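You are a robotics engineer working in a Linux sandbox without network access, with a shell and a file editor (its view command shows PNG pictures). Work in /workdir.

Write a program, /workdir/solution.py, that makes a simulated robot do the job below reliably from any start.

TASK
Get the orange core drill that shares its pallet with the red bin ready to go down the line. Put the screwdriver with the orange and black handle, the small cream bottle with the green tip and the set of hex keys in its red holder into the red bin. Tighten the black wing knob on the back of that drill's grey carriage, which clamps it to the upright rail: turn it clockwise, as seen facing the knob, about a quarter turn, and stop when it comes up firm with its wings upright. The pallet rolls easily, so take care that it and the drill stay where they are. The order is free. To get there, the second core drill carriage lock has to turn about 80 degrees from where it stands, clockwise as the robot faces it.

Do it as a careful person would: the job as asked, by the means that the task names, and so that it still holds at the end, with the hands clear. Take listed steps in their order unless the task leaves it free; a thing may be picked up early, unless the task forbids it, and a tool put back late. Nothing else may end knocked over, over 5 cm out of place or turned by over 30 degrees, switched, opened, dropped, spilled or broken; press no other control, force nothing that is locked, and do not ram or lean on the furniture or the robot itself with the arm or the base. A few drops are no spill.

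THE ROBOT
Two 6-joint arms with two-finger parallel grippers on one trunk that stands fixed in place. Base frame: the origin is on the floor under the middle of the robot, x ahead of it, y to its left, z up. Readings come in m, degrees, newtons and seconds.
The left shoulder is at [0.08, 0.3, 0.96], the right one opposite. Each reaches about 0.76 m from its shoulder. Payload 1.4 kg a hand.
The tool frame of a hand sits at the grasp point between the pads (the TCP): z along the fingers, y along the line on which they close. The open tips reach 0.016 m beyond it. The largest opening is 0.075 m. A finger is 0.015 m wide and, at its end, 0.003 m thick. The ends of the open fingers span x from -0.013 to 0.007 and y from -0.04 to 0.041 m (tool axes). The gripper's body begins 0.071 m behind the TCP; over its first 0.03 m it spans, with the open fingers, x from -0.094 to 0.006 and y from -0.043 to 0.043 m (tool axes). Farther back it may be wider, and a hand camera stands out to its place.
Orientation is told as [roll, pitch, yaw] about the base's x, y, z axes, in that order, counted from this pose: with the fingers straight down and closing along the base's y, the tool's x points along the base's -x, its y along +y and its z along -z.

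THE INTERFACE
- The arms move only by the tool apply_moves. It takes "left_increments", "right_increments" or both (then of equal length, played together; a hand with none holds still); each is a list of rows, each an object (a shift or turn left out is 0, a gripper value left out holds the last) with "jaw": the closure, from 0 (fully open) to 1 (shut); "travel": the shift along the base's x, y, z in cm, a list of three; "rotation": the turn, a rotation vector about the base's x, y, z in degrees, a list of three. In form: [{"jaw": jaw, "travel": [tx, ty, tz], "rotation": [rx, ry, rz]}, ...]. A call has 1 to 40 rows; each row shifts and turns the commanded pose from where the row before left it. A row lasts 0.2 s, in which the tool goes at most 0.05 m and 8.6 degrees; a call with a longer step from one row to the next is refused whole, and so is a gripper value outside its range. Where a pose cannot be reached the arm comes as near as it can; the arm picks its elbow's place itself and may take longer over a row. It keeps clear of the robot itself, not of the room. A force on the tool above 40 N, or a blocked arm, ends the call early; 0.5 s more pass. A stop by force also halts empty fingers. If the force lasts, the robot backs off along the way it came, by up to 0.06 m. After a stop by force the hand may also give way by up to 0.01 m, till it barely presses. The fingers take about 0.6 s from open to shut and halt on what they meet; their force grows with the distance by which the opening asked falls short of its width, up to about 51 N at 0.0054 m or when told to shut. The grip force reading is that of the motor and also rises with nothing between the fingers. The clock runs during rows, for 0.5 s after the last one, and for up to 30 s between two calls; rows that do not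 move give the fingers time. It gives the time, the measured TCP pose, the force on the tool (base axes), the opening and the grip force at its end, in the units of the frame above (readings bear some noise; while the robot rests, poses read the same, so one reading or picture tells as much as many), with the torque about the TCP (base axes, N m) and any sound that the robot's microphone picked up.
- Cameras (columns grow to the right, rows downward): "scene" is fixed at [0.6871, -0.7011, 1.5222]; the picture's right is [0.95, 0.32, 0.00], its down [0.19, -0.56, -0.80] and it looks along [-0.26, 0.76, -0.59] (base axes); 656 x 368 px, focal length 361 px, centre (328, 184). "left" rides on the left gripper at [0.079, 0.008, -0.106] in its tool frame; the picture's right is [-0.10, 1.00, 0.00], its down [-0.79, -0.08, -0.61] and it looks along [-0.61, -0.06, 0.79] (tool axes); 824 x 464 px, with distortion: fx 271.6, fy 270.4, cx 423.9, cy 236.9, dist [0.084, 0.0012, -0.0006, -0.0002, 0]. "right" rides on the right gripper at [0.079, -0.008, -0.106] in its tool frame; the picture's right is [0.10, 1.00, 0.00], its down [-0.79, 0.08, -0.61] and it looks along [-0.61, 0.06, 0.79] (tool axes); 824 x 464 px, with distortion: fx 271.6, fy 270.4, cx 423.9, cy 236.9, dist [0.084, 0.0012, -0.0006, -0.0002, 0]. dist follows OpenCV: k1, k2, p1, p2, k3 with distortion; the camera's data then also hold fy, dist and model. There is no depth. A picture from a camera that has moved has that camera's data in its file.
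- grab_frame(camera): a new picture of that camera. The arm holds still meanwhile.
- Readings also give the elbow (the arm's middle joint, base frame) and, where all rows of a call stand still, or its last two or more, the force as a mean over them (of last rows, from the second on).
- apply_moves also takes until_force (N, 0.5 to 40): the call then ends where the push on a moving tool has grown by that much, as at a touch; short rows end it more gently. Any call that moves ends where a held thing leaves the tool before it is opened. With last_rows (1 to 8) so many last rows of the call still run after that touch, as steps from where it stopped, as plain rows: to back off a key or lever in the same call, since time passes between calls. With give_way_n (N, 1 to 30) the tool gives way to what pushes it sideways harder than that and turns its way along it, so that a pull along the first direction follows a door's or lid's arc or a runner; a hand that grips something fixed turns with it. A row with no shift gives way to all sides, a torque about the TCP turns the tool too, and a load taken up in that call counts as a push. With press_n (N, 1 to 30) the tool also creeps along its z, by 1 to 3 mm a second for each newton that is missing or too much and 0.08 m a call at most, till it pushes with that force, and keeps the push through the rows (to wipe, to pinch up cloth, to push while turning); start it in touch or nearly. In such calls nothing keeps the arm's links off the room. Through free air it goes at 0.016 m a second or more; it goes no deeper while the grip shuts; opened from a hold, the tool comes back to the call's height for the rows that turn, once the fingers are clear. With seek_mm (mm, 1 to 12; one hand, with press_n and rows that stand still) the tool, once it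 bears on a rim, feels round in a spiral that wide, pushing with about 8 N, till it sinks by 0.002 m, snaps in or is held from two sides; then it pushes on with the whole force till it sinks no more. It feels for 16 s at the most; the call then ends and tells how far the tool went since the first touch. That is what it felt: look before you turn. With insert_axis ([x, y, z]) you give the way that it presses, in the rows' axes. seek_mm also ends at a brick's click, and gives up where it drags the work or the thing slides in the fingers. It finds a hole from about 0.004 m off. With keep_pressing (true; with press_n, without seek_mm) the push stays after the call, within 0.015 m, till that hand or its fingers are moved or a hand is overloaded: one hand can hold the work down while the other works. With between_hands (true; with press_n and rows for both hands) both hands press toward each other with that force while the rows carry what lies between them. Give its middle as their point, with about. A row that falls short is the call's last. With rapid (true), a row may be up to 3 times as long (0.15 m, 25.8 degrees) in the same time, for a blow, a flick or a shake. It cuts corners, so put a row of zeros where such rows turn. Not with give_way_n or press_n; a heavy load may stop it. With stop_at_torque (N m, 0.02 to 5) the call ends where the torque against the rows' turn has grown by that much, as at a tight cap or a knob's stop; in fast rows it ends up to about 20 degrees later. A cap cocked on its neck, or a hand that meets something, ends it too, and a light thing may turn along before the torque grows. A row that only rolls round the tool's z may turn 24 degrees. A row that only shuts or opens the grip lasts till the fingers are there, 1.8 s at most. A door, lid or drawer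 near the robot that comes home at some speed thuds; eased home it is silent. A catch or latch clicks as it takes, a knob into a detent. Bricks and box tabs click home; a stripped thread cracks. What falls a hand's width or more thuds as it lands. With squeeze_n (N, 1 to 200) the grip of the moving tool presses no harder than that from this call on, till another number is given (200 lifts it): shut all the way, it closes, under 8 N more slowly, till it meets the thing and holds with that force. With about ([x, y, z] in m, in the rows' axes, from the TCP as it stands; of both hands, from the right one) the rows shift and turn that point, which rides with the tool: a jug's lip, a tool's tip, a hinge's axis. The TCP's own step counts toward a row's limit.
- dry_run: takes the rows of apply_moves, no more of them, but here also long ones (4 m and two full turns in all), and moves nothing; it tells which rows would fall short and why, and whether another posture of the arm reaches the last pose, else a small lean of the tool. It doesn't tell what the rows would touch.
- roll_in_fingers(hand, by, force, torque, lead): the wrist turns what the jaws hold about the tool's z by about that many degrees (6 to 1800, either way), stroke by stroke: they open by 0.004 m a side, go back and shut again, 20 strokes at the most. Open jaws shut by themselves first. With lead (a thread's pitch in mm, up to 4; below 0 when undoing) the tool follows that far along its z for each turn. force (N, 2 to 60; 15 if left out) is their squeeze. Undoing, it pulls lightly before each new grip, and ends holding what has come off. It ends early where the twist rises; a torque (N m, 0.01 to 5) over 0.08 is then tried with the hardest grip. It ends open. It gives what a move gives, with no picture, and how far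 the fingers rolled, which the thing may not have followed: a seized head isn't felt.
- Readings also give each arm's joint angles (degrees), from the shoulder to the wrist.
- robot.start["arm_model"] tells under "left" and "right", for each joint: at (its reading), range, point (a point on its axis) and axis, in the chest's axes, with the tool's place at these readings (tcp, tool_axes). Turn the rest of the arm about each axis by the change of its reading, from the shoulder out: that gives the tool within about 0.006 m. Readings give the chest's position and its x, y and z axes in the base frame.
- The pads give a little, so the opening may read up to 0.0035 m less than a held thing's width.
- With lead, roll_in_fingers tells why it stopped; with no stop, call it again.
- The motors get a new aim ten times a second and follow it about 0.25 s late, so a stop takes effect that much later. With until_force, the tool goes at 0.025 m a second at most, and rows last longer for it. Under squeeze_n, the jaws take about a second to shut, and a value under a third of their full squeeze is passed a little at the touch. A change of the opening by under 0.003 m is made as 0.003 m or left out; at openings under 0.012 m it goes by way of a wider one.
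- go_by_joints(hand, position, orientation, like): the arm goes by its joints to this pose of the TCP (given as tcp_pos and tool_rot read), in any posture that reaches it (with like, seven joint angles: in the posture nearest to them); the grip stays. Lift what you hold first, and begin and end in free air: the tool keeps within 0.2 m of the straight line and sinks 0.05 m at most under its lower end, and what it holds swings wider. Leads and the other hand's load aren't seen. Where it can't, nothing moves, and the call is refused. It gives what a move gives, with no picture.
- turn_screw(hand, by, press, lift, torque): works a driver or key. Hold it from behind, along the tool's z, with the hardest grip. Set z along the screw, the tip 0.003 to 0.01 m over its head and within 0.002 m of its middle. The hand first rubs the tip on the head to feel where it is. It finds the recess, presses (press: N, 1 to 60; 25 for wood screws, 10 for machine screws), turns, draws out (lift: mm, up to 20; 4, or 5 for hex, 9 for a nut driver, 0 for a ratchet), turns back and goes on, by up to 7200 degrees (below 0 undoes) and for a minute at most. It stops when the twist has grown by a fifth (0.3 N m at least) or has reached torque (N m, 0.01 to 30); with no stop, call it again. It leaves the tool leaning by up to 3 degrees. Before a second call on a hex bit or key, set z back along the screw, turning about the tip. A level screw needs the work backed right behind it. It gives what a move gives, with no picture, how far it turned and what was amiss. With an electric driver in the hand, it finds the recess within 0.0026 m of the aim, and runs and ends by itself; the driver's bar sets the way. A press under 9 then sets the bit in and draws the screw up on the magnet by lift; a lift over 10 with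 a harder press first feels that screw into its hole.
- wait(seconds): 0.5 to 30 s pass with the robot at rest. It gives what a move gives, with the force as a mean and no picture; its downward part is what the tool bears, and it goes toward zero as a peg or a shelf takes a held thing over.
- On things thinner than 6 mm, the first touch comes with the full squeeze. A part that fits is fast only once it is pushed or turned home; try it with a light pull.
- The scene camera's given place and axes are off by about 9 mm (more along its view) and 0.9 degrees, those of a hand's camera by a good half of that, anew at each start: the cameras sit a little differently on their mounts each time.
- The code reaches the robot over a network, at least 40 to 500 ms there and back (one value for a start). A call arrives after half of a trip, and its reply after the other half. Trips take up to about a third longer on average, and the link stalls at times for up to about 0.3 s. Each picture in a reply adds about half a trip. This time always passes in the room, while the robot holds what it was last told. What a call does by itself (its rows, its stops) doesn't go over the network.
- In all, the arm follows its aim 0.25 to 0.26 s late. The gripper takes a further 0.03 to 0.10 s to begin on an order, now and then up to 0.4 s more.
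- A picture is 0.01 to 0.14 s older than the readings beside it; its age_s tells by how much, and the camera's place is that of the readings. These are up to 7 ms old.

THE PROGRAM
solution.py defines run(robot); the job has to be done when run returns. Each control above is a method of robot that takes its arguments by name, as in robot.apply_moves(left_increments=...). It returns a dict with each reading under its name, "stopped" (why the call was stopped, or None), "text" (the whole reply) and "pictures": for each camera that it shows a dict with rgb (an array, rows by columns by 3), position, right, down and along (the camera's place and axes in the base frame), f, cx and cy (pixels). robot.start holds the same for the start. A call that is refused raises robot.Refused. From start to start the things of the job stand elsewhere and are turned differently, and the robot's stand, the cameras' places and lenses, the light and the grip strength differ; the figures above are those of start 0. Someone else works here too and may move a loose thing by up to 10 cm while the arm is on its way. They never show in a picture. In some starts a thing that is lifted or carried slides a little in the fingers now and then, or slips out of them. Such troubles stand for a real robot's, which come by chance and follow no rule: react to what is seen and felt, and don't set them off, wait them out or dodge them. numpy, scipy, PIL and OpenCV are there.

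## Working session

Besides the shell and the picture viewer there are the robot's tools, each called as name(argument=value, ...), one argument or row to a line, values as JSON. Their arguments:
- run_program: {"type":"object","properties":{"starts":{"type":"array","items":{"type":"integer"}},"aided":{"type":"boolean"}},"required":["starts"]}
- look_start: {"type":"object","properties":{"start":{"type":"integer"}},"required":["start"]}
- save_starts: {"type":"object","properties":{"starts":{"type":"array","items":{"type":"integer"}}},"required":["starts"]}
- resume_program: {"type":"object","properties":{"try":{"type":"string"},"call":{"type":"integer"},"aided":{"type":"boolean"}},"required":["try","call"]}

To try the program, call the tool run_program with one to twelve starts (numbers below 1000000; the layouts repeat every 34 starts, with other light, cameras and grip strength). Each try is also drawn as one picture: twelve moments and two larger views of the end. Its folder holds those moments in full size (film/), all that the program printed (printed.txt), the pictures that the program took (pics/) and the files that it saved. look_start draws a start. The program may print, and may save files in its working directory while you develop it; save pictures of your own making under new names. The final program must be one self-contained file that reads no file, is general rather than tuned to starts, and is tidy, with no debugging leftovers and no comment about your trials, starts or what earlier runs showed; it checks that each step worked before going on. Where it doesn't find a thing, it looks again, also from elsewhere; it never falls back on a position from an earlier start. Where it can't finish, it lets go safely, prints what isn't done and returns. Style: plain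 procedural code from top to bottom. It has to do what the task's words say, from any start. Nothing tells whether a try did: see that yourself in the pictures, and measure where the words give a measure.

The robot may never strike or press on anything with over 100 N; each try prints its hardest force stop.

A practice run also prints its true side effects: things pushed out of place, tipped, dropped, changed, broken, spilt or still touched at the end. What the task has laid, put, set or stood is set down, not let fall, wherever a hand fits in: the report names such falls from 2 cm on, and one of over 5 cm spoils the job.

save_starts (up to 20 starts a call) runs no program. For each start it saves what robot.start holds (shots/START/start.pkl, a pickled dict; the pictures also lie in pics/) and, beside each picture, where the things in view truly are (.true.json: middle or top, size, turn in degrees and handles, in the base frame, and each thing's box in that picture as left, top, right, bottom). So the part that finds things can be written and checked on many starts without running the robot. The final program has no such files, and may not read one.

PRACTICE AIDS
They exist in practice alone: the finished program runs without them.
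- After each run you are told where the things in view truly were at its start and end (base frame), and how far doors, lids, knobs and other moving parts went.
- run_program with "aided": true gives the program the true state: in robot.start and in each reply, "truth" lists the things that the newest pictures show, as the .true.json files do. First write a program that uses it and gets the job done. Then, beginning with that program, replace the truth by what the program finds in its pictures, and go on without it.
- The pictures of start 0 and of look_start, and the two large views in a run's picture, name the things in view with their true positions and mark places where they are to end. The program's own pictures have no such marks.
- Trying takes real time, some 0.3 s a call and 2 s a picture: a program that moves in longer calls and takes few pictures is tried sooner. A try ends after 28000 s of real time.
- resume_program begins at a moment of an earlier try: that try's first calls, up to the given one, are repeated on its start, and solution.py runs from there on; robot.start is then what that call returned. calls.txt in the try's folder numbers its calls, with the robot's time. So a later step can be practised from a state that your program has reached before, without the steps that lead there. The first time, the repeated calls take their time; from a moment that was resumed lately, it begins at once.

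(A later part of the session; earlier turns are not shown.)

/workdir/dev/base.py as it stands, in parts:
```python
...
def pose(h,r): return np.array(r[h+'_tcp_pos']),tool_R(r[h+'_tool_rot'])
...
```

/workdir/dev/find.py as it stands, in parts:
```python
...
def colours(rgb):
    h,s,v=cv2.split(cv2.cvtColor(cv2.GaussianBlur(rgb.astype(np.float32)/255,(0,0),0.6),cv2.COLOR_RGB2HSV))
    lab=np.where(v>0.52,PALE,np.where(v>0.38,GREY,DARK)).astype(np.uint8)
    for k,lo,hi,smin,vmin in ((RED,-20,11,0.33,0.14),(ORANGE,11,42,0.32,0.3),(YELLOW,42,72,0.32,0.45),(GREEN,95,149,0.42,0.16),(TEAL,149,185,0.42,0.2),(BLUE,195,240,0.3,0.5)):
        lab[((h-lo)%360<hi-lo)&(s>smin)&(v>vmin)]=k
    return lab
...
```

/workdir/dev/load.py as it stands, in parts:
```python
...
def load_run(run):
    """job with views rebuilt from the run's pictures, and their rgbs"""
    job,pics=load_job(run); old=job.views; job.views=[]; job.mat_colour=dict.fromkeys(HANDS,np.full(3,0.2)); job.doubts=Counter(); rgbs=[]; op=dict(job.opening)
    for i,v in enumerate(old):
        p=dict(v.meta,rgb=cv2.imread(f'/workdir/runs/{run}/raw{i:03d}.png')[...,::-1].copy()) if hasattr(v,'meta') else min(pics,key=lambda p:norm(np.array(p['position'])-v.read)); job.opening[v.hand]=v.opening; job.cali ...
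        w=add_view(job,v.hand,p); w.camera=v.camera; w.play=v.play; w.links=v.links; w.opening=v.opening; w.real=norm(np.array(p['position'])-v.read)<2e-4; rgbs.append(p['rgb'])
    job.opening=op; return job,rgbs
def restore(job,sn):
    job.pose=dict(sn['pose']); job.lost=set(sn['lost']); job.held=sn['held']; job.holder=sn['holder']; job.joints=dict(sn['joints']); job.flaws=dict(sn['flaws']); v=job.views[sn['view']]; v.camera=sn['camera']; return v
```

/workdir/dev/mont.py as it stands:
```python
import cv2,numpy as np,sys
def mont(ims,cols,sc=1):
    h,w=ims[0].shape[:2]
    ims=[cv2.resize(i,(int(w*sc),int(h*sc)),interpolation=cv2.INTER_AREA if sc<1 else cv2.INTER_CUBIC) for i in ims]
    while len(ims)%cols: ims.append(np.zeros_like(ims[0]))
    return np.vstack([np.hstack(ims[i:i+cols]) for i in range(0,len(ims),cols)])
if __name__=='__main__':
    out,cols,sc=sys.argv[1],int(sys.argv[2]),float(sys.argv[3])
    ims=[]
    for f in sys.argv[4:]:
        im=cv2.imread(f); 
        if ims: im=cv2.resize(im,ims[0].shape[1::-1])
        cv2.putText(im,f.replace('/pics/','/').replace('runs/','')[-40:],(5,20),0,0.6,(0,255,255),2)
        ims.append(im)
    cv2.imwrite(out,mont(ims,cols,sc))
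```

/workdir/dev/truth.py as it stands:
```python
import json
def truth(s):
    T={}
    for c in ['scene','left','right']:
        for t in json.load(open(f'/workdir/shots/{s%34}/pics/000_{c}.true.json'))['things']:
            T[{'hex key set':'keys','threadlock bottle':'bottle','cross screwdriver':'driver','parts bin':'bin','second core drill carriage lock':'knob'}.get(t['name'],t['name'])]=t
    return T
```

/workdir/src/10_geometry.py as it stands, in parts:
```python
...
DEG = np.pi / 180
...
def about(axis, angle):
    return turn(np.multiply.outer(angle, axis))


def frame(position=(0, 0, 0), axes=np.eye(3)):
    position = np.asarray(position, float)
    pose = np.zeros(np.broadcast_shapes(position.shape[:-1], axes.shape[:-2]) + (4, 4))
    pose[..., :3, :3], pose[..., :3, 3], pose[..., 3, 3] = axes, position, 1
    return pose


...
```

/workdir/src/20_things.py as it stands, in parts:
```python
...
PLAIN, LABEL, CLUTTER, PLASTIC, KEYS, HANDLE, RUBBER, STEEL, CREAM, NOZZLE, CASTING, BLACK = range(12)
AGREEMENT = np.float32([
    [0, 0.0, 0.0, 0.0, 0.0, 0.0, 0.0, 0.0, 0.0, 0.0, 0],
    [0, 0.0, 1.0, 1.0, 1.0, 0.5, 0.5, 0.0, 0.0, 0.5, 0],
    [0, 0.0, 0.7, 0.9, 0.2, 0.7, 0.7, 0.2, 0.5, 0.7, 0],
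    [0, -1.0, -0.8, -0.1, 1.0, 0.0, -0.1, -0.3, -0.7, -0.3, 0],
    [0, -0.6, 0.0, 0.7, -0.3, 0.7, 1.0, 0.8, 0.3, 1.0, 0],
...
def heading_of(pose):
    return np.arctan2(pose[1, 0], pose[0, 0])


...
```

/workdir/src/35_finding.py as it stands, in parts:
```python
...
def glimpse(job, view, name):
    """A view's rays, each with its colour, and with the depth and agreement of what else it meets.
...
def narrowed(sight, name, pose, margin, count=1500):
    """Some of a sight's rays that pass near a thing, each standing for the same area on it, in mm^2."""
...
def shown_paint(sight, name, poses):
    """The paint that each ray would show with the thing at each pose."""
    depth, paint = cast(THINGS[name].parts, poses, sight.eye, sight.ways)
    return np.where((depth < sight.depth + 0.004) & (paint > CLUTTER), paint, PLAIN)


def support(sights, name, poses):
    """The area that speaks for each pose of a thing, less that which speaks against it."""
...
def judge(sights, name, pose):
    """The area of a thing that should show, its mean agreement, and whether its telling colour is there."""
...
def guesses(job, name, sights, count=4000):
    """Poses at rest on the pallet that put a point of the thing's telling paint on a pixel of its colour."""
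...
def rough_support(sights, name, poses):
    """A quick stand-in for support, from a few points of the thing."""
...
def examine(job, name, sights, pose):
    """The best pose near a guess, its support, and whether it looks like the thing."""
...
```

```bash
cd /workdir; cat dev/hook.py; head -c 7000 runs/023_start1055/log.txt; cat runs/023_start1055/printed.txt | tail -20
```

```text
# ================================================================ DEV HOOK
import pickle, time, traceback, copy
_L = open('log.txt', 'w'); _T0 = time.time(); _TR = {}; _J = [None]; _RGB = []; _NOW = [0]
np.set_printoptions(precision=1, suppress=True, linewidth=200)
_NAMES = {'hex key set': 'hex keys', 'threadlock bottle': 'bottle', 'cross screwdriver': 'screwdriver', 'parts bin': 'bin', 'second core drill carriage lock': 'knob'}
def _log(*a): print(f'[{_NOW[0]:5.0f}]', *a, file=_L, flush=True)
class _Robot:
    def __init__(s, r): s.r = r; s.start = r.start; s.Refused = r.Refused; s.n = 0; s._truth(r.start)
    def _truth(s, rep):
        _NOW[0] = rep.get('time_s', _NOW[0]) or _NOW[0]
        for t in rep.get('truth') or []:
            n = _NAMES.get(t['name'])
            if n:
                old = _TR.get(n); _TR[n] = t
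                if old and n != getattr(_J[0], 'held', None) and (norm(np.subtract(old['centre'], t['centre'])) > 0.0025 or abs(old.get('now', 0) - t.get('now', 0)) > 0.5):
                    _log('   TRUTH moved', n, np.subtract(t['centre'], old['centre']) * 1000, 'tilt', t.get('tilt'), t.get('now', ''))
    def __getattr__(s, k):
        def f(**kw):
            rep = getattr(s.r, k)(**kw); s.n += 1; s._truth(rep); s.last = rep
            if rep.get('stopped'): _log('   STOPPED', rep['stopped'])
            snd = [l for l in rep.get('text', '').split('\n') if 'sound' in l.lower() or 'heard' in l.lower()]
            if snd: _log('   ', snd)
            if k == 'grab_frame': _RGB.append(next(iter(rep['pictures'].values()))['rgb'])
            return rep
        return f
def _err(job, n):
    p = job.pose.get(n)
    if p is None or n in job.lost: return f'{n[:4]} LOST'
    yaw = np.degrees(np.arctan2(p[1, 0], p[0, 0])); t = _TR.get(n)
    if n == 'knob': yaw = np.degrees(np.arctan2(p[2, 1], p[1, 1]))
    if t is None: return f'{n[:4]} @{p[0,3]*1e3:.0f},{p[1,3]*1e3:.0f},{p[2,3]*1e3:.0f} {yaw:.0f}'
    e = (p[:3, 3] - t['centre']) * 1000
    a = yaw - (t['now'] - 90) if n == 'knob' else (yaw - t['yaw'] - 90 * (n == 'bin') + 90) % 180 - 90
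    return f'{n[:4]} {e[0]:.0f},{e[1]:.0f},{e[2]:.0f}' + (f' {a:.1f}' if abs(p[2, 0]) < .7 else '')
def _overlay(job,view,rgb):
    im=cv2.cvtColor(rgb,cv2.COLOR_RGB2BGR); eye=view.camera[:3,3]; ways=np.float32(view.camera[:3,:3])@ray_grid(view.lens,view.shape); D=np.full(ways.shape[1],np.inf); L=np.zeros(len(D),int)
    for k,(n,p) in enumerate(job.pose.items()):
        if n in job.lost: continue
        d,pt=cast([q for q in THINGS[n].parts if q.paint>CLUTTER],p,eye,ways); L=np.where(d<D,pt.astype(int)+20*k,L); D=np.minimum(d,D)
    L=np.where(view.colours==UNSEEN,-1,L).reshape(232,412); e=np.zeros(L.shape,bool); e[:-1]|=L[:-1]!=L[1:]; e[:,:-1]|=L[:,:-1]!=L[:,1:]
    r,c=np.nonzero(e); im[2*r+1,2*c+1]=im[2*r,2*c+1]=im[2*r+1,2*c]=(255,255,0)
    return im
def _wrap(name, after=None, before=None):
    f = globals()[name]
    def g(*a, **k):
        if before: before(*a, **k)
        r = f(*a, **k)
        if after: after(r, *a, **k)
        return r
    globals()[name] = g
def _state(job): return ' | '.join(_err(job, n) for n in THINGS if n != 'drill')
def _after_look(view, job, hand, *a):
    i = len(job.views) - 1
    _log(f'look {i} {hand} links {len(view.links)} play {np.abs(view.play).max():.1f}:', _state(job), f'grip {job.grip[:3,3]*1000}' if job.held else '')
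    cv2.imwrite(f'look{i:03d}.jpg', _overlay(job, view, _RGB[-1]), [1, 88])
def _after_survey(r, job):
    _log('survey', [len(v.links) for v in job.views], _state(job), 'drill yaw', np.degrees(job.pose['drill'][1, 0]).round(1) if 'drill' in job.pose else None)
    for h in HANDS: _log('  fit', h, job.fit[h])
    cv2.imwrite('survey.jpg', np.vstack([np.hstack([_overlay(job, job.views[i + 2], _RGB[i]) for i in row]) for row in ((1, 4), (5, 8), (11, 12))]), [1, 85])
def _after_plan(p, job, *a):
    if p is None: return _log('PLAN none')
    tool = p.spot @ inv(p.grip)
    _log(f'PLAN call {job.robot.n} {p.name} {p.hand} bin={p.goal.into_bin} cost {p.cost:.1f} tilt {np.degrees(np.arctan2(-tool[2,0],-tool[2,2])):.0f} open {p.opening*1000:.0f} spot', p.spot[:3, 3] * 1000, f'drop {(p.spot[2,3]+extent(p.name,p.goal.rest)[0][2]-MAT_Z-.003*p.goal.into_bin)*1000:.0f}')
def _after_glide(r, job, hand, tool, *a, **k):
    e = difference(tool_now(job, hand), tool); _log('  glide', hand, tool[:3, 3] * 1000, 'err', e[:3] * 1000, f'{np.degrees(norm(e[3:])):.1f}', 'F', job.robot.last.get(hand + '_ft_force'), f'w {job.opening[hand]*1000:.1f}')
_wrap('begin', lambda job, *a: _J.__setitem__(0, job)); _wrap('look', _after_look); _wrap('survey', _after_survey)
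_wrap('plan_next', _after_plan); _wrap('refit_spot', lambda r, job, p, g: _after_plan(p, job)); _wrap('glide', _after_glide)
_wrap('set_opening', lambda r, job, hand, o, *a: _log(f'  jaw {hand} {o*1000:.0f} -> {job.opening[hand]*1000:.1f}'))
_wrap('search', lambda r, job, n, views, *a: _log('  search', n, len(views), r) if job.calibrated and (r or len(views) > 1 or n not in job.lost) else None)
_wrap('recover', before=lambda job, s: _log('SETBACK call', job.robot.n, s))
_SN = []; _DR = []
def _snapshot(job, name, view):
    _SN.append(dict(name=name, view=len(job.views) - 1, camera=view.camera.copy(), pose=copy.deepcopy(job.pose), lost=set(job.lost), held=job.held, holder=job.holder, joints=dict(job.joints), flaws=dict(job.flaws), truth=copy.deepcopy(_TR)))
def _snap_after(r, job, name, view): _SN[-1]['after'] = None if name in job.lost else job.pose[name].copy()
_wrap('follow', _snap_after, _snapshot)
_wrap('add_view', lambda v, job, hand, p: (setattr(v, 'opening', job.opening[hand]), setattr(v, 'read', p['position']), setattr(v, 'calibrated', job.calibrated), setattr(v, 'meta', {k: x for k, x in p.items() if k != 'rgb'}), cv2.imwrite(f'raw{len(job.views)-1:03d}.png', np.uint8(p['rgb'])[..., ::-1])))
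_send = send
def send(job, hand, rows, **o):
    before = job.joints[hand]; aim = job.aim[hand]; r = _send(job, hand, rows, **o)
    _DR.append(dict(t=_NOW[0], hand=hand, before=before, aim=aim, joints=job.joints[hand], sag=job.sag[hand], held=job.held if job.holder == hand else None, grip=job.grip, rows=rows, stopped=r, F=job.robot.last.get(hand + '_ft_force'), M=job.robot.last.get(hand + '_torque'), text=job.robot.last['text']))
    return r
_wrap('look_at_knob', lambda r, job, hand: _log('  knob', _err(job, 'knob'), 'true', _TR.get('knob', {}).get('now')))
_run = run
def run(robot):
    try:
        _run(_Robot(robot))
    except Exception:
        _log(traceback.format_exc()); print(traceback.format_exc()[-200:])
    job = _J[0]; _log('END', _state(job), f'real {time.time()-_T0:.0f} cpu {time.process_time():.0f} views {len(job.views)}')
    job.robot = job.plan = None; job.snapshots = _SN; job.drives = _DR
    for v in job.views: v.texture = v.bare = v.shade = v.ways = v.colours = None
    import gzip; pickle.dump(job, gzip.open('job.pkl.gz', 'wb', 1))
[   12]   jaw left 0 -> 0.0
[   47]   jaw right 0 -> 0.0
[   69]   search bin 16 True
[   69]   search drill 16 True
[   69]   search knob 10 True
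[   69]   search bottle 16 True
[   69]   search hex keys 16 True
[   69]   search screwdriver 16 True
[   69] survey [0, 0, 1, 3, 3, 5, 6, 7, 2, 8, 8, 8, 8, 8, 8, 8] bin -0,-1,0 -0.3 | knob -2,-1,-2 -0.7 | bott -2,1,0 | hex  -0,-1,0 -0.2 | scre -14,-91,1 78.8 drill yaw 0.6
[   69]   fit left [-0.2  0.3  0.1 -1.3  0.4 -0.8  0.8 -0.5 -0.8  0.4  0.1 -0.1 -1.8  0.6  0.9  0.  -0.6  0.2]
[   69]   fit right [-1.3  0.4  0.8  0.8 -1.2  0.  -0.1  0.3 -0.1  0.4 -0.6 -0.   1.8 -0.6  0.1 -0.4 -0.9 -0.2]
[  101]   jaw right 36 -> 35.9
[  108] look 16 right links 6 play 0.9: bin -0,-1,0 -0.1 | knob -2,-1,-2 -0.7 | bott -2,1,0 | hex  -0,-1,0 -0.2 | scre -14,-91,1 78.8 
[  108]   knob knob -3,-0,-3 0.8 true 90.0
[  114]   glide right [ 560.4  -46.7 1091.1] err [ 0.3 -0.3  1.7] 0.3 F [0.2, 0.7, -2.1] w 35.9
[  114] look 17 right links 6 play 0.7: bin -1,-0,0 -0.1 | knob -3,-0,-3 0.8 | bott -2,1,0 | hex  -0,-1,0 -0.2 | scre -14,-91,1 78.8 
[  114]   knob knob -3,-0,-3 2.1 true 90.0
[  120]   glide right [ 594.8  -46.1 1090.8] err [1.  0.3 0.4] 0.3 F [3.2, 1.8, -0.3] w 35.9
[  122]   jaw right 0 -> 9.6
[  125]    TRUTH moved knob [0. 0. 0.] tilt None 111.0
[  127]    TRUTH moved knob [0. 0. 0.] tilt None 136.0
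[  130]    TRUTH moved knob [0. 0. 0.] tilt None 160.8
[  132]    TRUTH moved knob [0. 0. 0.] tilt None 165.0
[  133]    TRUTH moved knob [0. 0. 0.] tilt None 169.1
[  135]    TRUTH moved knob [0. 0. 0.] tilt None 173.2
[  136]    TRUTH moved knob [0. 0. 0.] tilt None 176.7
[  138]    TRUTH moved knob [0. 0. 0.] tilt None 180.0
[  140]   jaw right 36 -> 35.9
[  142]   glide right [ 534.7  -42.3 1087. ] err [0.2 0.6 0.6] 0.4 F [3.9, 2.5, -0.1] w 35.9
[  142] look 18 right links 0 play 0.0: bin -1,-0,0 -0.1 | knob -3,-0,-2 0.0 | bott -2,1,0 | hex  -0,-1,0 -0.2 | scre -14,-91,1 78.8 
[  142]   knob knob -3,0,-1 -0.1 true 180.0
[  142] PLAN call 55 screwdriver left bin=True cost 6.7 tilt 21 open 70 spot [530.9 173.3 752.1] drop 13
[  152]   jaw left 70 -> 69.7
[  158] look 19 left links 6 play 0.7: bin -1,-0,0 -0.1 | knob -3,0,-1 -0.1 | bott -1,2,0 | hex  -0,-1,0 -0.2 | scre -13,-90,1 79.0 
[  162]   glide left [ 398.8 -152.   779.7] err [-2.   0.6 -1.9] 0.4 F [-1.0, 0.0, 1.8] w 69.7
[  162] look 20 left links 6 play 0.4: bin -1,-0,0 -0.1 | knob -3,0,-1 -0.1 | bott 1,4,0 | hex  -0,-1,0 -0.2 | scre -14,-89,1 78.9 
[  166]    TRUTH moved screwdriver [ 1. -5.  1.] tilt 16 
[  169]   glide left [ 397.8 -151.3  739.7] err [-0.  -6.5  6. ] 1.6 F [-3.6, -0.5, 3.2] w 69.7
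[  172]   jaw left 0 -> 0.0
[  173]    TRUTH moved screwdriver [-9. -4.  0.] tilt 22 
[  173]   jaw left 70 -> 69.2
[  173] SETBACK call 66 the fingers missed the screwdriver
[  186]   jaw left 0 -> 0.8
[  186] look 21 left links 6 play 1.0: bin 2,-0,0 0.1 | knob -3,0,-1 -0.1 | bott 1,4,0 | hex  -0,-1,0 -0.2 | scre LOST 
[  190] look 22 left links 6 play 1.2: bin 1,-2,0 -0.1 | knob -3,0,-1 -0.1 | bott -1,2,0 | hex  -0,0,0 -0.3 | scre LOST 
[  195] look 23 left links 6 play 0.9: bin 0,-3,0 -0.4 | knob -3,0,-1 -0.1 | bott -1,2,0 | hex  1,-1,0 0.3 | scre LOST 
[  204] look 24 left links 6 play 1.4: bin 0,-3,0 -1.2 | knob -3,0,-1 -0.1 | bott -1,2,0 | hex  1,-0,0 -0.9 | scre LOST 
[  208] look 25 left links 6 play 1.3: bin 1,-1,0 -1.3 | knob -3,0,-1 -0.1 | bott -1,2,0 | hex  0,-1,0 0.2 | scre LOST 
[  221]   jaw right 0 -> 0.0
[  221] look 26 right links 6 play 0.7: bin 1,-1,0 -1.3 | knob -3,0,-1 -0.1 | bott -2,0,0 | hex  0,-1,0 0.2 | scre LOST 
[  226] look 27 right links 6 play 0.6: bin 1,-2,0 -0.9 | knob -3,0,-1 -0.1 | bott -2,0,0 | hex  -1,-1,0 -1.0 | scre LOST 
[  231] look 28 right links 6 play 0.9: bin 1,-2,0 -0.8 | knob -3,0,-1 -0.1 | bott -2,0,0 | hex  -1,-1,0 -0.6 | scre LOST 
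[  238] look 29 right links 6 play 1.1: bin 2,-1,0 0.2 | knob -3,0,-1 -0.1 | bott -3,0,0 | hex  -0,-2,0 -1.0 | scre LOST 
[  244] look 30 right links 6 play 0.9: bin 3,-1,0 -0.0 | knob -3,0,-1 -0.1 | bott -2,1,0 | hex  0,-2,0 -0.6 | scre LOST 
[  244]   search screwdriver 10 True
[  244] PLAN call 90 screwdriver left bin=True cost 8.0 tilt 22 open 49 spot [534.  175.7 752.4] drop 14
[  256]   jaw left 49 -> 49.7
[  262] look 31 left links 6 play 0.9: bin 3,-1,0 -0.0 | knob -3,0,-1 -0.1 | bott -2,2,0 | hex  0,-2,0 -0.6 | scre -14,-86,1 -88.7 
[  266]   glide left [ 388.7 -153.8  781.3] err [-3.2  1.5 -2.6] 0.5 F [-3.0, 2.5, 2.3] w 49.7
[  266] look 32 left links 6 play 0.2: bin 3,-1,0 -0.0 | knob -3,0,-1 -0.1 | bott -2,3,0 | hex  0,-2,0 -0.6 | scre -14,-85,1 -88.6 
[  270]   glide left [ 390.8 -153.2  741.5] err [1.1 0.9 1.2] 0.2 F [-1.9, 2.9, 2.1] w 49.7
[  272]   jaw left 0 -> 0.0
[  274]   jaw left 49 -> 49.7
[  274] SETBACK call 99 the fingers missed the screwdriver
[  286]   jaw left 0 -> 0.0
[  286] look 33 left links 6 play 1.0: bin 2,-0,0 0.1 | knob -3,0,-1 -0.1 | bott -2,3,0 | hex  0,-2,0 -0.6 | scre LOST 
[  290] look 34 left links 6 play 1.0: bin 1,-2,0 -0.1 | knob -3,0,-1 -0.1 | bott -1,3,0 | hex  0,0,0 -0.7 | scre LOST 
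[  295] look 35 left links 6 play 0.9: bin -0,-2,0 0.2 | knob -3,0,-1 -0.1 | bott -2,4,0 | hex  -0,-1,0 -0.3 | scre LOST 
[  304] look 36 left links 6 play 0.8: bin -0,0,0 0.1 | knob -3,0,-1 -0.1 | bott -3,3,0 | hex  1,-1,0 -0.7 | scre LOST 
[  310] look 37 left links 6 play 1.3: bin -0,-0,0 0.1 | knob -3,0,-1 -0.1 | bott -3,3,0 | hex  1,-1,0 -0.3 | scre LOST 
[  319] look 38 right links 6 play 0.9: bin -0,-0,0 0.1 | knob -3,0,-1 -0.1 | bott -2,1,0 | hex  1,-1,0 -0.3 | scre LOST 
[  323] look 39 right links 6 play 0.6: bin 0,-1,0 -0.4 | knob -3,0,-1 -0.1 | bott -2,1,0 | hex  -1,-1,0 -0.7 | scre LOST 
[  329] look 40 right links 6 play 1.1: bin -1,-1,0 0.3 | knob -3,0,-1 -0.1 | bott -2,1,0 | hex  0,-1,0 -0.1 | scre LOST 
[  336] look 41 right links 6 play 1.0: bin 1,-1,0 0.0 | knob -3,0,-1 -0.1 | bott -3,1,0 | hex  0,-2,0 -0.2 | scre LOST 
[  341] look 42 right links 6 play 0.9: bin 2,-1,0 0.2 | knob -3,0,-1 -0.1 | bott -2,2,0 | hex  0,-1,0 -0.2 | scre LOST 
[  341]   search screwdriver 10 True
[  341] PLAN call 122 screwdriver left bin=True cost 7.5 tilt 23 open 61 spot [533.4 176.6 752.1] drop 13
[  353]   jaw left 61 -> 61.9
[  359] look 43 left links 6 play 1.0: bin 2,-1,0 0.2 | knob -3,0,-1 -0.1 | bott -1,3,0 | hex  0,-1,0 -0.2 | scre -16,-86,1 -90.0 
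[  364]   glide left [ 390.3 -149.5  780.2] err [-3.4  0.3 -2.5] 0.2 F [-0.8, 0.1, 1.9] w 61.9
[  364] look 44 left links 6 play 0.6: bin 2,-1,0 0.2 | knob -3,0,-1 -0.1 | bott 0,4,0 | hex  0,-1,0 -0.2 | scre -17,-85,1 89.9 
[  371]   glide left [ 390.3 -149.1  740.2] err [ 0.7 -2.6  2.4] 0.7 F [-4.9, 2.6, 3.8] w 61.9
[  374]   jaw left 0 -> 0.0
[  375]    TRUTH moved screwdriver [-6. -2.  0.] tilt 22 
[  375]   jaw left 61 -> 61.6
[  375] SETBACK call 133 the fingers missed the screwdriver
[  388]   jaw left 0 -> 0.0
[  388] look 45 left links 6 play 0.8: bin 2,-1,0 0.3 | knob -3,0,-1 -0.1 | bott 0,4,0 | hex  0,-1,0 -0.2 | Trying again: the fingers missed the screwdriver.
Trying again: the fingers missed the screwdriver.
Trying again: the fingers missed the screwdriver.
Trying again: the fingers missed the screwdriver.
Trying again: something was in the way of the screwdriver.
Trying again: something was in the way of the hex keys.
```

View /workdir/runs/023_start1055/survey.jpg

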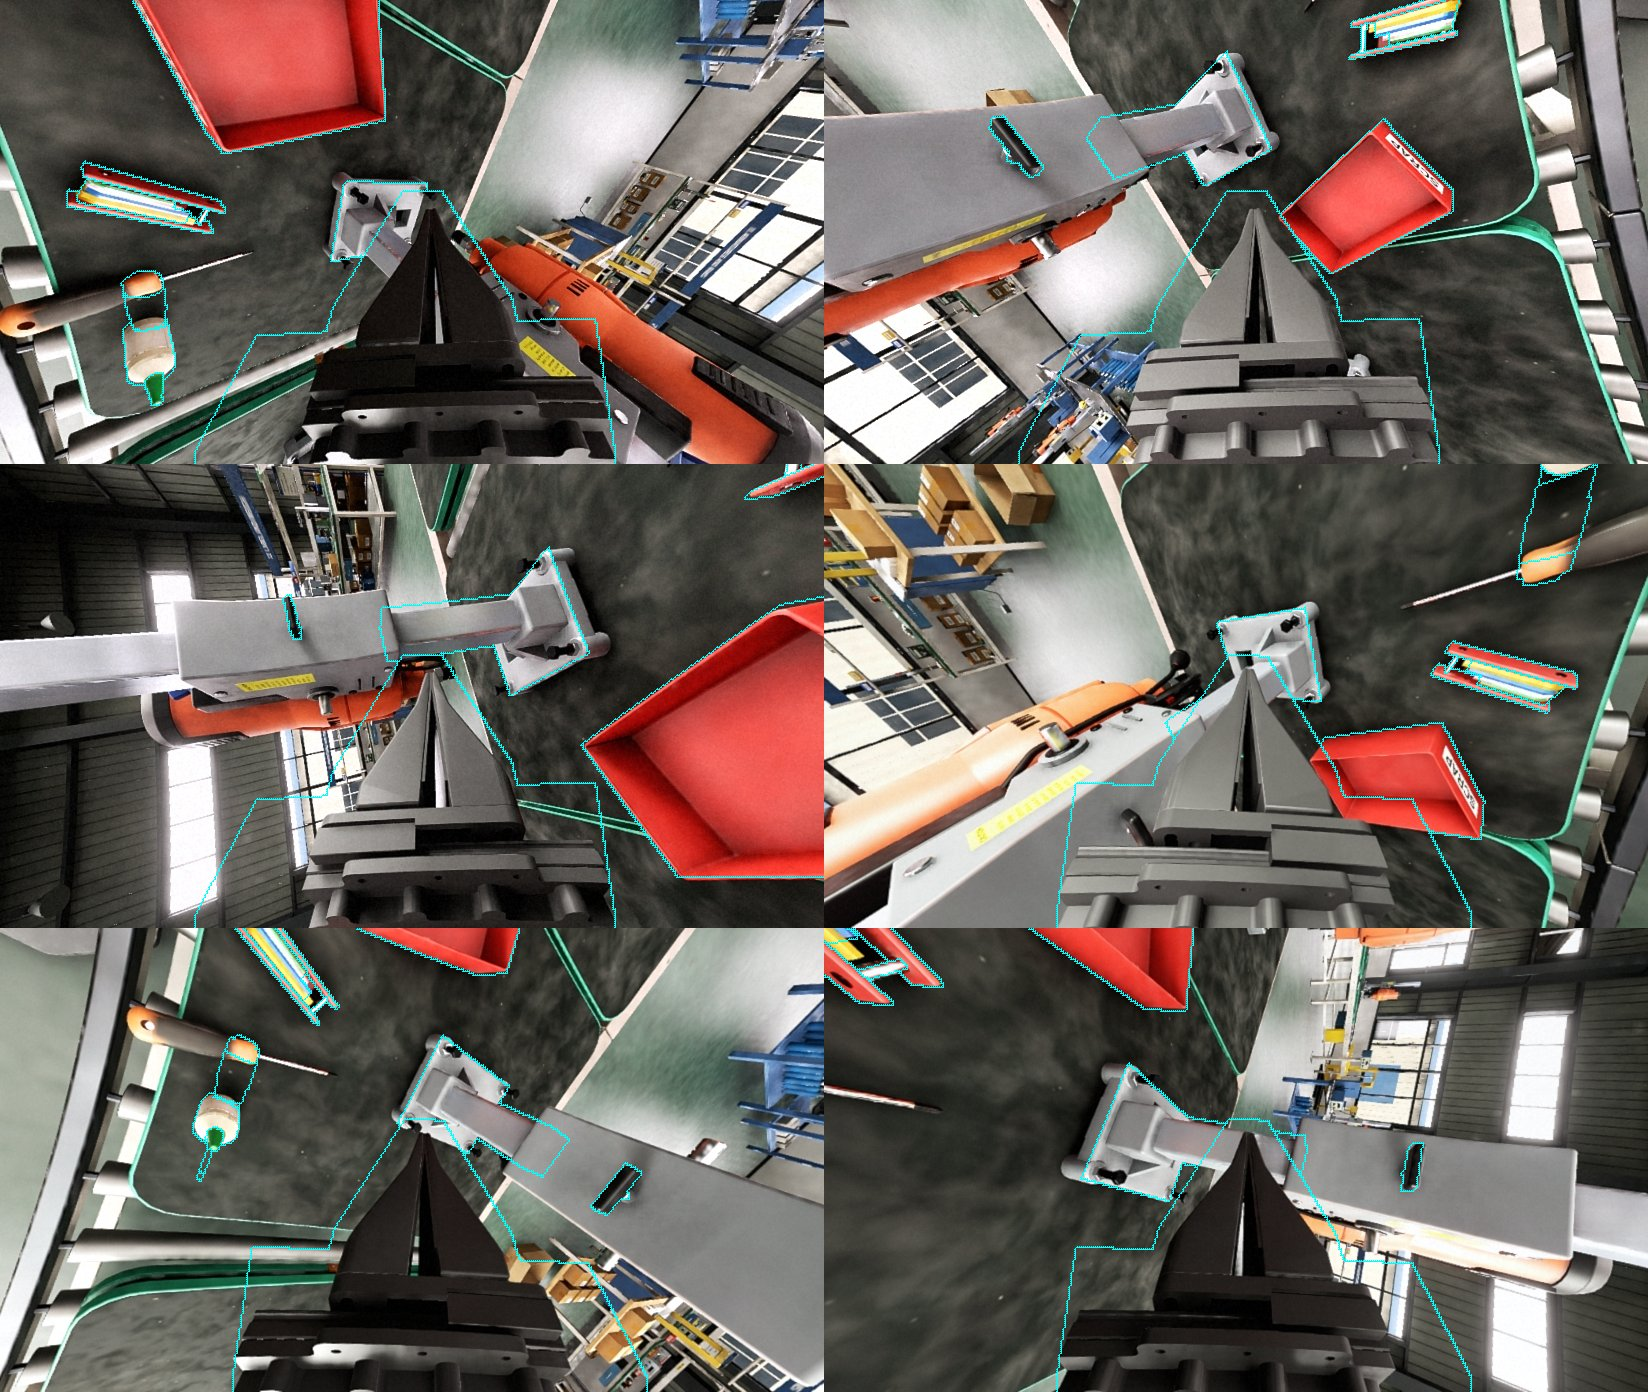

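```bash
cd /workdir/dev; cat > l1.py <<'E'
from load import *
run=sys.argv[1]
job,rgbs=load_run(run); sn=job.snapshots[0]; restore(job,sn)
n='screwdriver'; t=sn['truth'][n]; print(t)
bad=job.pose[n].copy()
good=frame(t['centre'],about(Z,t['yaw']*DEG))
job.lost={n}
views=job.views[:16]
sights=[glimpse(job,v,n) for v in views]
for lab,p in (('bad',bad),('good',good),('goodflip',good@frame(axes=about(Z,np.pi)))):
    r=examine(job,n,sights,p); near=[narrowed(s,n,r.pose,0.009,3000//16) for s in sights]
    j=judge(near,n,r.pose)
    print(lab,r.pose[:3,3],heading_of(r.pose)/DEG,r.support,r.fits,j, 'rough',rough_support(sights,n,r.pose[None]))
    print('   per view',[int(support([s],n,r.pose)) for s in near])
    for paint in (HANDLE,RUBBER,STEEL):
        tot=0;area=0;cols=np.zeros(11)
        for s in near:
            pt=shown_paint(s,n,r.pose); m=pt==paint
            tot+=s.unit*((AGREEMENT[pt,s.colours]-s.explained)*m).sum(); area+=s.unit*m.sum(); cols+=s.unit*np.bincount(s.colours[m],minlength=11)
        print('   ',paint,int(tot),int(area),cols.astype(int))
for k in range(4):
    poses=guesses(job,n,sights); sc=rough_support(sights,n,poses); o=np.argsort(-sc)[:8]
    print([(tuple((poses[i,:2,3]*1000).astype(int)),int(heading_of(poses[i])/DEG),int(sc[i])) for i in o])
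E
OMP_NUM_THREADS=1 python l1.py 023_start1055; sed -n '/look 56/,$p' ../runs/023_start1055/log.txt | grep -v "^.*look .*LOST" | cut -c1-190
```

```text
{'name': 'cross screwdriver', 'centre': [0.413, -0.117, 0.735], 'size': [0.204, 0.034, 0.031], 'yaw': 12.0, 'tilt': 0, 'foot_top_z': [0.72, 0.751], 'handles': [[0.358, -0.129, 0.735]]}
bad [ 0.4  -0.21  0.74] -87.92877767807009 3094.1114807128906 True namespace(area=np.float64(8341.872376488282), agreement=np.float64(0.5390018471213424), telling=np.True_) rough [73.5]
   per view [0, 127, 0, 280, 327, 224, 0, 0, 0, -76, 471, 549, 274, 420, 0, 0]
    5 4684 6860 [  34  444   69 1342   33 4936    0    0    0    0    0]
    6 -1941 13455 [ 482 8684  123 2023    0 2141    0    0    0    0    0]
    7 -144 1481 [   0 1304    0  176    0    0    0    0    0    0    0]
good [ 0.41 -0.12  0.73] 12.177834072918378 4306.402445316315 True namespace(area=np.float64(15572.280013130738), agreement=np.float64(0.7462446372608312), telling=np.True_) rough [107.2]
   per view [60, 87, 0, 265, 420, 535, 4, 0, 0, 5, 1051, 258, -25, 510, 185, 106]
    5 6165 10231 [   0   21    0 1791   43 8267  107    0    0    0    0]
    6 -4947 16105 [ 949 6284 5276 2354   42 1197    0    0    0    0    0]
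    7 2248 5340 [  11 2312  453 2285   87  190    0    0    0    0    0]
goodflip [ 0.39 -0.13  0.73] -165.65175041417095 2044.9079818725586 False namespace(area=np.float64(17341.86637978418), agreement=np.float64(0.24498203141229727), telling=np.True_) rough [-67.4]
   per view [-591, 347, 0, 61, -8, 528, 0, 0, 0, -60, 583, 635, 259, 315, -475, -215]
    5 2227 12669 [   0 5208  175 1537   29 5718    0    0    0    0    0]
    6 -402 17324 [   13 13659   296  2468   316   482     0    86     0     0     0]
    7 -445 4672 [   0  928 1827  968    0  730  217    0    0    0    0]
[((np.int64(397), np.int64(-204)), -91, 54), ((np.int64(398), np.int64(-111)), 103, 45), ((np.int64(409), np.int64(-114)), 15, 42), ((np.int64(404), np.int64(-110)), 64, 33), ((np.int64(394), np.int64(-111)), 107, 31), ((np.int64(379), np.int64(-207)), -102, 29), ((np.int64(409), np.int64(-106)), 70, 28), ((np.int64(378), np.int64(-201)), -104, 28)]
[((np.int64(390), np.int64(-200)), -95, 70), ((np.int64(395), np.int64(-200)), -93, 66), ((np.int64(398), np.int64(-202)), -94, 45), ((np.int64(406), np.int64(-204)), -87, 44), ((np.int64(392), np.int64(-211)), -94, 37), ((np.int64(379), np.int64(-205)), -103, 31), ((np.int64(390), np.int64(-209)), -92, 30), ((np.int64(420), np.int64(-202)), -77, 29)]
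[((np.int64(409), np.int64(-118)), 10, 98), ((np.int64(404), np.int64(-204)), -85, 88), ((np.int64(385), np.int64(-203)), -99, 86), ((np.int64(411), np.int64(-200)), -81, 81), ((np.int64(393), np.int64(-202)), -96, 77), ((np.int64(414), np.int64(-200)), -78, 76), ((np.int64(316), np.int64(-138)), -168, 68), ((np.int64(310), np.int64(-130)), -173, 65)]
[((np.int64(409), np.int64(-207)), -83, 81), ((np.int64(311), np.int64(-134)), -172, 71), ((np.int64(386), np.int64(-209)), -96, 66), ((np.int64(315), np.int64(-144)), -164, 62), ((np.int64(399), np.int64(-213)), -92, 60), ((np.int64(390), np.int64(-204)), -92, 57), ((np.int64(421), np.int64(-205)), -77, 56), ((np.int64(308), np.int64(-131)), -171, 54)]
[  472] look 56 left links 6 play 0.3: bin 1,-2,0 0.4 | knob -3,0,-1 -0.1 | bott -2,1,0 | hex  0,-1,0 -0.6 | scre -12,-84,1 -78.3 
[  478]   glide left [ 386.9 -160.9  741.7] err [ 0.5  1.  -1.6] 0.3 F [-2.5, 4.1, 1.8] w 59.8
[  481]   jaw left 0 -> 0.0
[  482]   jaw left 60 -> 59.8
[  482] SETBACK call 167 the fingers missed the screwdriver
[  495]   jaw left 0 -> 0.0
[  552]   search screwdriver 10 True
[  552] PLAN call 190 screwdriver left bin=True cost 7.7 tilt 23 open 52 spot [533.9 177.  747.4] drop 9
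[  563]   jaw left 52 -> 51.7
[  569] look 67 left links 6 play 0.4: bin 1,0,0 0.0 | knob -3,0,-1 -0.1 | bott -2,-0,0 | hex  -0,-1,0 0.1 | scre -24,4,1 1.1 
[  573]   glide left [ 386.5 -127.   780. ] err [-2.3  1.8 -2.2] 0.3 F [-5.4, 4.7, 2.6] w 51.7
[  573] look 68 left links 6 play 0.7: bin 2,1,0 0.2 | knob -3,0,-1 -0.1 | bott -2,-1,0 | hex  -0,-1,0 -0.2 | scre -24,4,1 1.1 
[  580]   glide left [ 386.5 -127.   740. ] err [-0.   0.4 -1.1] 0.1 F [0.7, -1.4, -2.0] w 51.7
[  582]   jaw left 0 -> 26.5
[  584]   glide left [ 388.5 -128.2  831.1] err [-0.6  1.5 -2.2] 0.3 F [-2.1, 0.5, -3.2] w 26.5
[  590] look 69 left links 6 play 0.4: bin 1,1,0 0.6 | knob -3,0,-1 -0.1 | bott -2,-1,0 | hex  -2,0,0 0.1 | scre -24,5,2 0.5 grip [14.  -0.  -1.4]
[  590] PLAN call 203 screwdriver left bin=True cost 5.3 tilt 23 open 52 spot [533.3 178.7 747.5] drop 9
[  596]   glide left [546.5 176.5 826.7] err [-0.6 -0.6 -1.1] 0.2 F [-2.2, 1.2, -2.1] w 26.5
[  601]   glide left [546.5 176.5 751.7] err [12.5 -5.7 20.6] 3.6 F [-6.8, 0.5, 7.6] w 26.5
[  601] SETBACK call 208 something was in the way of the screwdriver
[  608] look 70 left links 6 play 0.9: bin 1,1,0 0.2 | knob -3,0,-1 -0.1 | bott -2,-1,0 | hex  -2,0,0 0.1 | scre -23,4,-1 -5.9 grip [14.  -0.  -1.4]
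[  608] PLAN call 212 screwdriver left bin=True cost 13.3 tilt 23 open 52 spot [532.6 179.1 747.3] drop 9
[  614]   glide left [545.8 176.8 826.5] err [ 0.3  0.2 -0.1] 0.1 F [0.2, 0.3, -2.7] w 26.5
[  619]   glide left [545.8 176.8 751.5] err [ 1.1  0.1 19.1] 0.5 F [-5.3, 1.1, 11.3] w 26.3
[  622]   jaw left 39 -> 39.3
[  624]   glide left [538.9 180.5 772.8] err [ 0.2  0.5 -1.4] 0.2 F [-0.8, 0.2, -1.2] w 39.3
[  625]   glide left [539.1 181.  831.4] err [ 0.2  0.  -0.1] 0.2 F [1.8, -1.5, -1.5] w 39.3
[  636]   jaw left 0 -> 0.0
[  693]   search screwdriver 10 True
[  693] PLAN call 245 hex keys left bin=True cost 4.3 tilt 19 open 72 spot [586.  196.  741.5] drop 5
[  706]   jaw left 72 -> 72.3
[  709] look 82 left links 6 play 0.2: bin 2,-1,0 0.1 | knob -3,0,-1 -0.1 | bott -2,2,0 | hex  -1,-1,0 -0.4 | scre -4,1,-5 0.7 
[  714]   glide left [381.7   5.9 780.1] err [-1.1  0.7 -1. ] 0.4 F [-0.2, -0.6, 1.5] w 72.3
[  714] look 83 left links 6 play 0.3: bin 2,0,0 -0.1 | knob -3,0,-1 -0.1 | bott -2,2,0 | hex  0,-1,0 -0.1 | scre -4,1,-5 0.7 
[  722]   glide left [382.5   5.7 740.1] err [-1.5  1.1 -0.7] 0.3 F [-1.6, -0.4, -1.8] w 72.3
[  724]   jaw left 0 -> 35.9
[  726]   glide left [382.4   5.8 830.6] err [ 1.4 -0.   0.9] 0.1 F [1.3, -1.9, -4.1] w 35.9
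[  734] look 84 left links 6 play 0.4: bin 1,-0,0 0.4 | knob -3,0,-1 -0.1 | bott -2,1,0 | hex  -1,-1,1 0.3 | scre -2,-1,-4 0.1 grip [-35.3  -0.   17.5]
[  734] PLAN call 258 hex keys left bin=True cost 2.6 tilt 18 open 72 spot [590.5 196.9 742. ] drop 5
[  742]   glide left [572.5 231.6 821.8] err [0.1 0.5 1. ] 0.2 F [5.1, -0.4, -3.4] w 35.9
[  745]    TRUTH moved screwdriver [ 2. -9. -1.] tilt 24 
[  748]   glide left [572.5 231.6 746.8] err [16.3 -6.  24.4] 4.5 F [-3.3, 1.6, 6.9] w 35.9
[  748] SETBACK call 263 something was in the way of the hex keys
[  758] look 85 left links 6 play 1.0: bin 1,-1,0 0.1 | knob -3,0,-1 -0.1 | bott -1,1,0 | hex  3,-2,-14 6.9 | scre -2,5,-1 3.8 grip [-35.3  -0.   17.5]
[  758] PLAN call 267 hex keys left bin=True cost 10.3 tilt 18 open 72 spot [590.1 196.  742.4] drop 5
[  764]   glide left [572.3 230.8 822.6] err [-0.5 -0.3  0.4] 0.2 F [-0.2, 0.8, 0.0] w 35.9
[  768]   glide left [572.3 230.8 747.6] err [ 2.8 -0.6 13.9] 1.1 F [-1.8, 1.9, 5.8] w 35.9
[  769]    TRUTH moved hex keys [ 0.  5. -5.] tilt 39 
[  770]    TRUTH moved hex keys [ 0.  3. -5.] tilt 34 
[  770]   jaw left 49 -> 48.9
[  772]    TRUTH moved hex keys [-4.  1. -1.] tilt 33 
[  772]   glide left [567.6 230.9 775.5] err [-0.  -1.9  0.6] 0.2 F [5.3, -0.7, -1.6] w 48.9
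[  774]   glide left [567.6 229.  836.1] err [-0.6 -0.3 -0.3] 0.1 F [-2.2, 0.6, -1.9] w 48.9
[  774] look 86 left links 6 play 0.8: bin 1,0,0 0.1 | knob -3,0,-1 -0.1 | bott -2,-1,0 | hex  10,-9,-25 7.2 | scre -1,4,0 2.6 
[  774] PLAN call 275 bottle left bin=True cost 1.7 tilt 51 open 69 spot [496.5 130.8 787. ] drop 2
[  781]   jaw left 69 -> 68.9
[  787] look 87 left links 6 play 0.9: bin 1,0,0 0.1 | knob -3,0,-1 -0.1 | bott -3,1,0 | hex  10,-9,-25 7.2 | scre -1,4,0 2.6 
[  791]   glide left [ 394.5 -201.6  811.5] err [-1.8  0.9 -2.2] 0.6 F [0.8, -1.8, 1.5] w 68.9
[  791] look 88 left links 6 play 0.6: bin 1,0,0 0.1 | knob -3,0,-1 -0.1 | bott -3,1,0 | hex  10,-9,-25 7.2 | scre -1,4,0 2.6 
[  797]   glide left [ 393.9 -201.   771.5] err [ 1.1 -0.6  0.4] 0.2 F [0.4, -1.1, -1.3] w 68.9
[  800]   jaw left 0 -> 36.9
[  802]   glide left [ 395.3 -202.4  863.3] err [-0.7  0.5 -2.6] 0.5 F [-1.9, 2.2, -3.6] w 36.9
[  808] look 89 left links 0 play 0.0: bin 1,0,0 0.0 | knob -3,0,-1 -0.1 | bott -1,4,4 | hex  11,-9,-25 7.1 | scre -1,4,0 2.2 grip [-10.1   0.   -7.6]
[  808] PLAN call 287 bottle left bin=True cost 0.8 tilt 51 open 69 spot [496.8 132.2 787. ] drop 2
[  816]   glide left [496.7 132.6 849.3] err [-1.9  0.7 -2.9] 0.6 F [5.4, 0.3, -1.4] w 36.9
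[  820]   glide left [496.7 132.6 774.3] err [ 0.5 -0.7  2.3] 0.5 F [-4.0, 0.2, 2.8] w 36.9
[  823]   jaw left 50 -> 49.9
[  825]   glide left [496.4 132.4 803.9] err [ 0.3  0.6 -0.3] 0.3 F [-0.1, -0.4, -2.0] w 49.9
[  826]   glide left [496.7 133.  863.6] err [-0.2 -0.2 -0.7] 0.0 F [1.2, -0.2, -2.0] w 49.9
[  826] look 90 left links 1 play 0.1: bin 2,-0,0 -0.3 | knob -3,0,-1 -0.1 | bott -0,2,0 | hex  11,-10,-25 6.7 | scre -0,4,-0 1.7 
[  834] END bin 2,-0,0 -0.3 | knob -3,0,-1 -0.1 | bott -0,2,0 | hex  11,-10,-25 6.7 | scre -0,4,-0 1.7 real 1504 cpu 269 views 91
```

```bash
cd /workdir/runs/023_start1055; python ../../dev/mont.py /workdir/out/m.jpg 2 1.0 look067.jpg look068.jpg look069.jpg look070.jpg look084.jpg look090.jpg; grep -n "scre" log.txt | sed -n '/look 57/,/look 67/p' | cut -c1-170 | tail -3
```

```text
119:[  552]   search screwdriver 10 True
120:[  552] PLAN call 190 screwdriver left bin=True cost 7.7 tilt 23 open 52 spot [533.9 177.  747.4] drop 9
122:[  569] look 67 left links 6 play 0.4: bin 1,0,0 0.0 | knob -3,0,-1 -0.1 | bott -2,-0,0 | hex  -0,-1,0 0.1 | scre -24,4,1 1.1 
```

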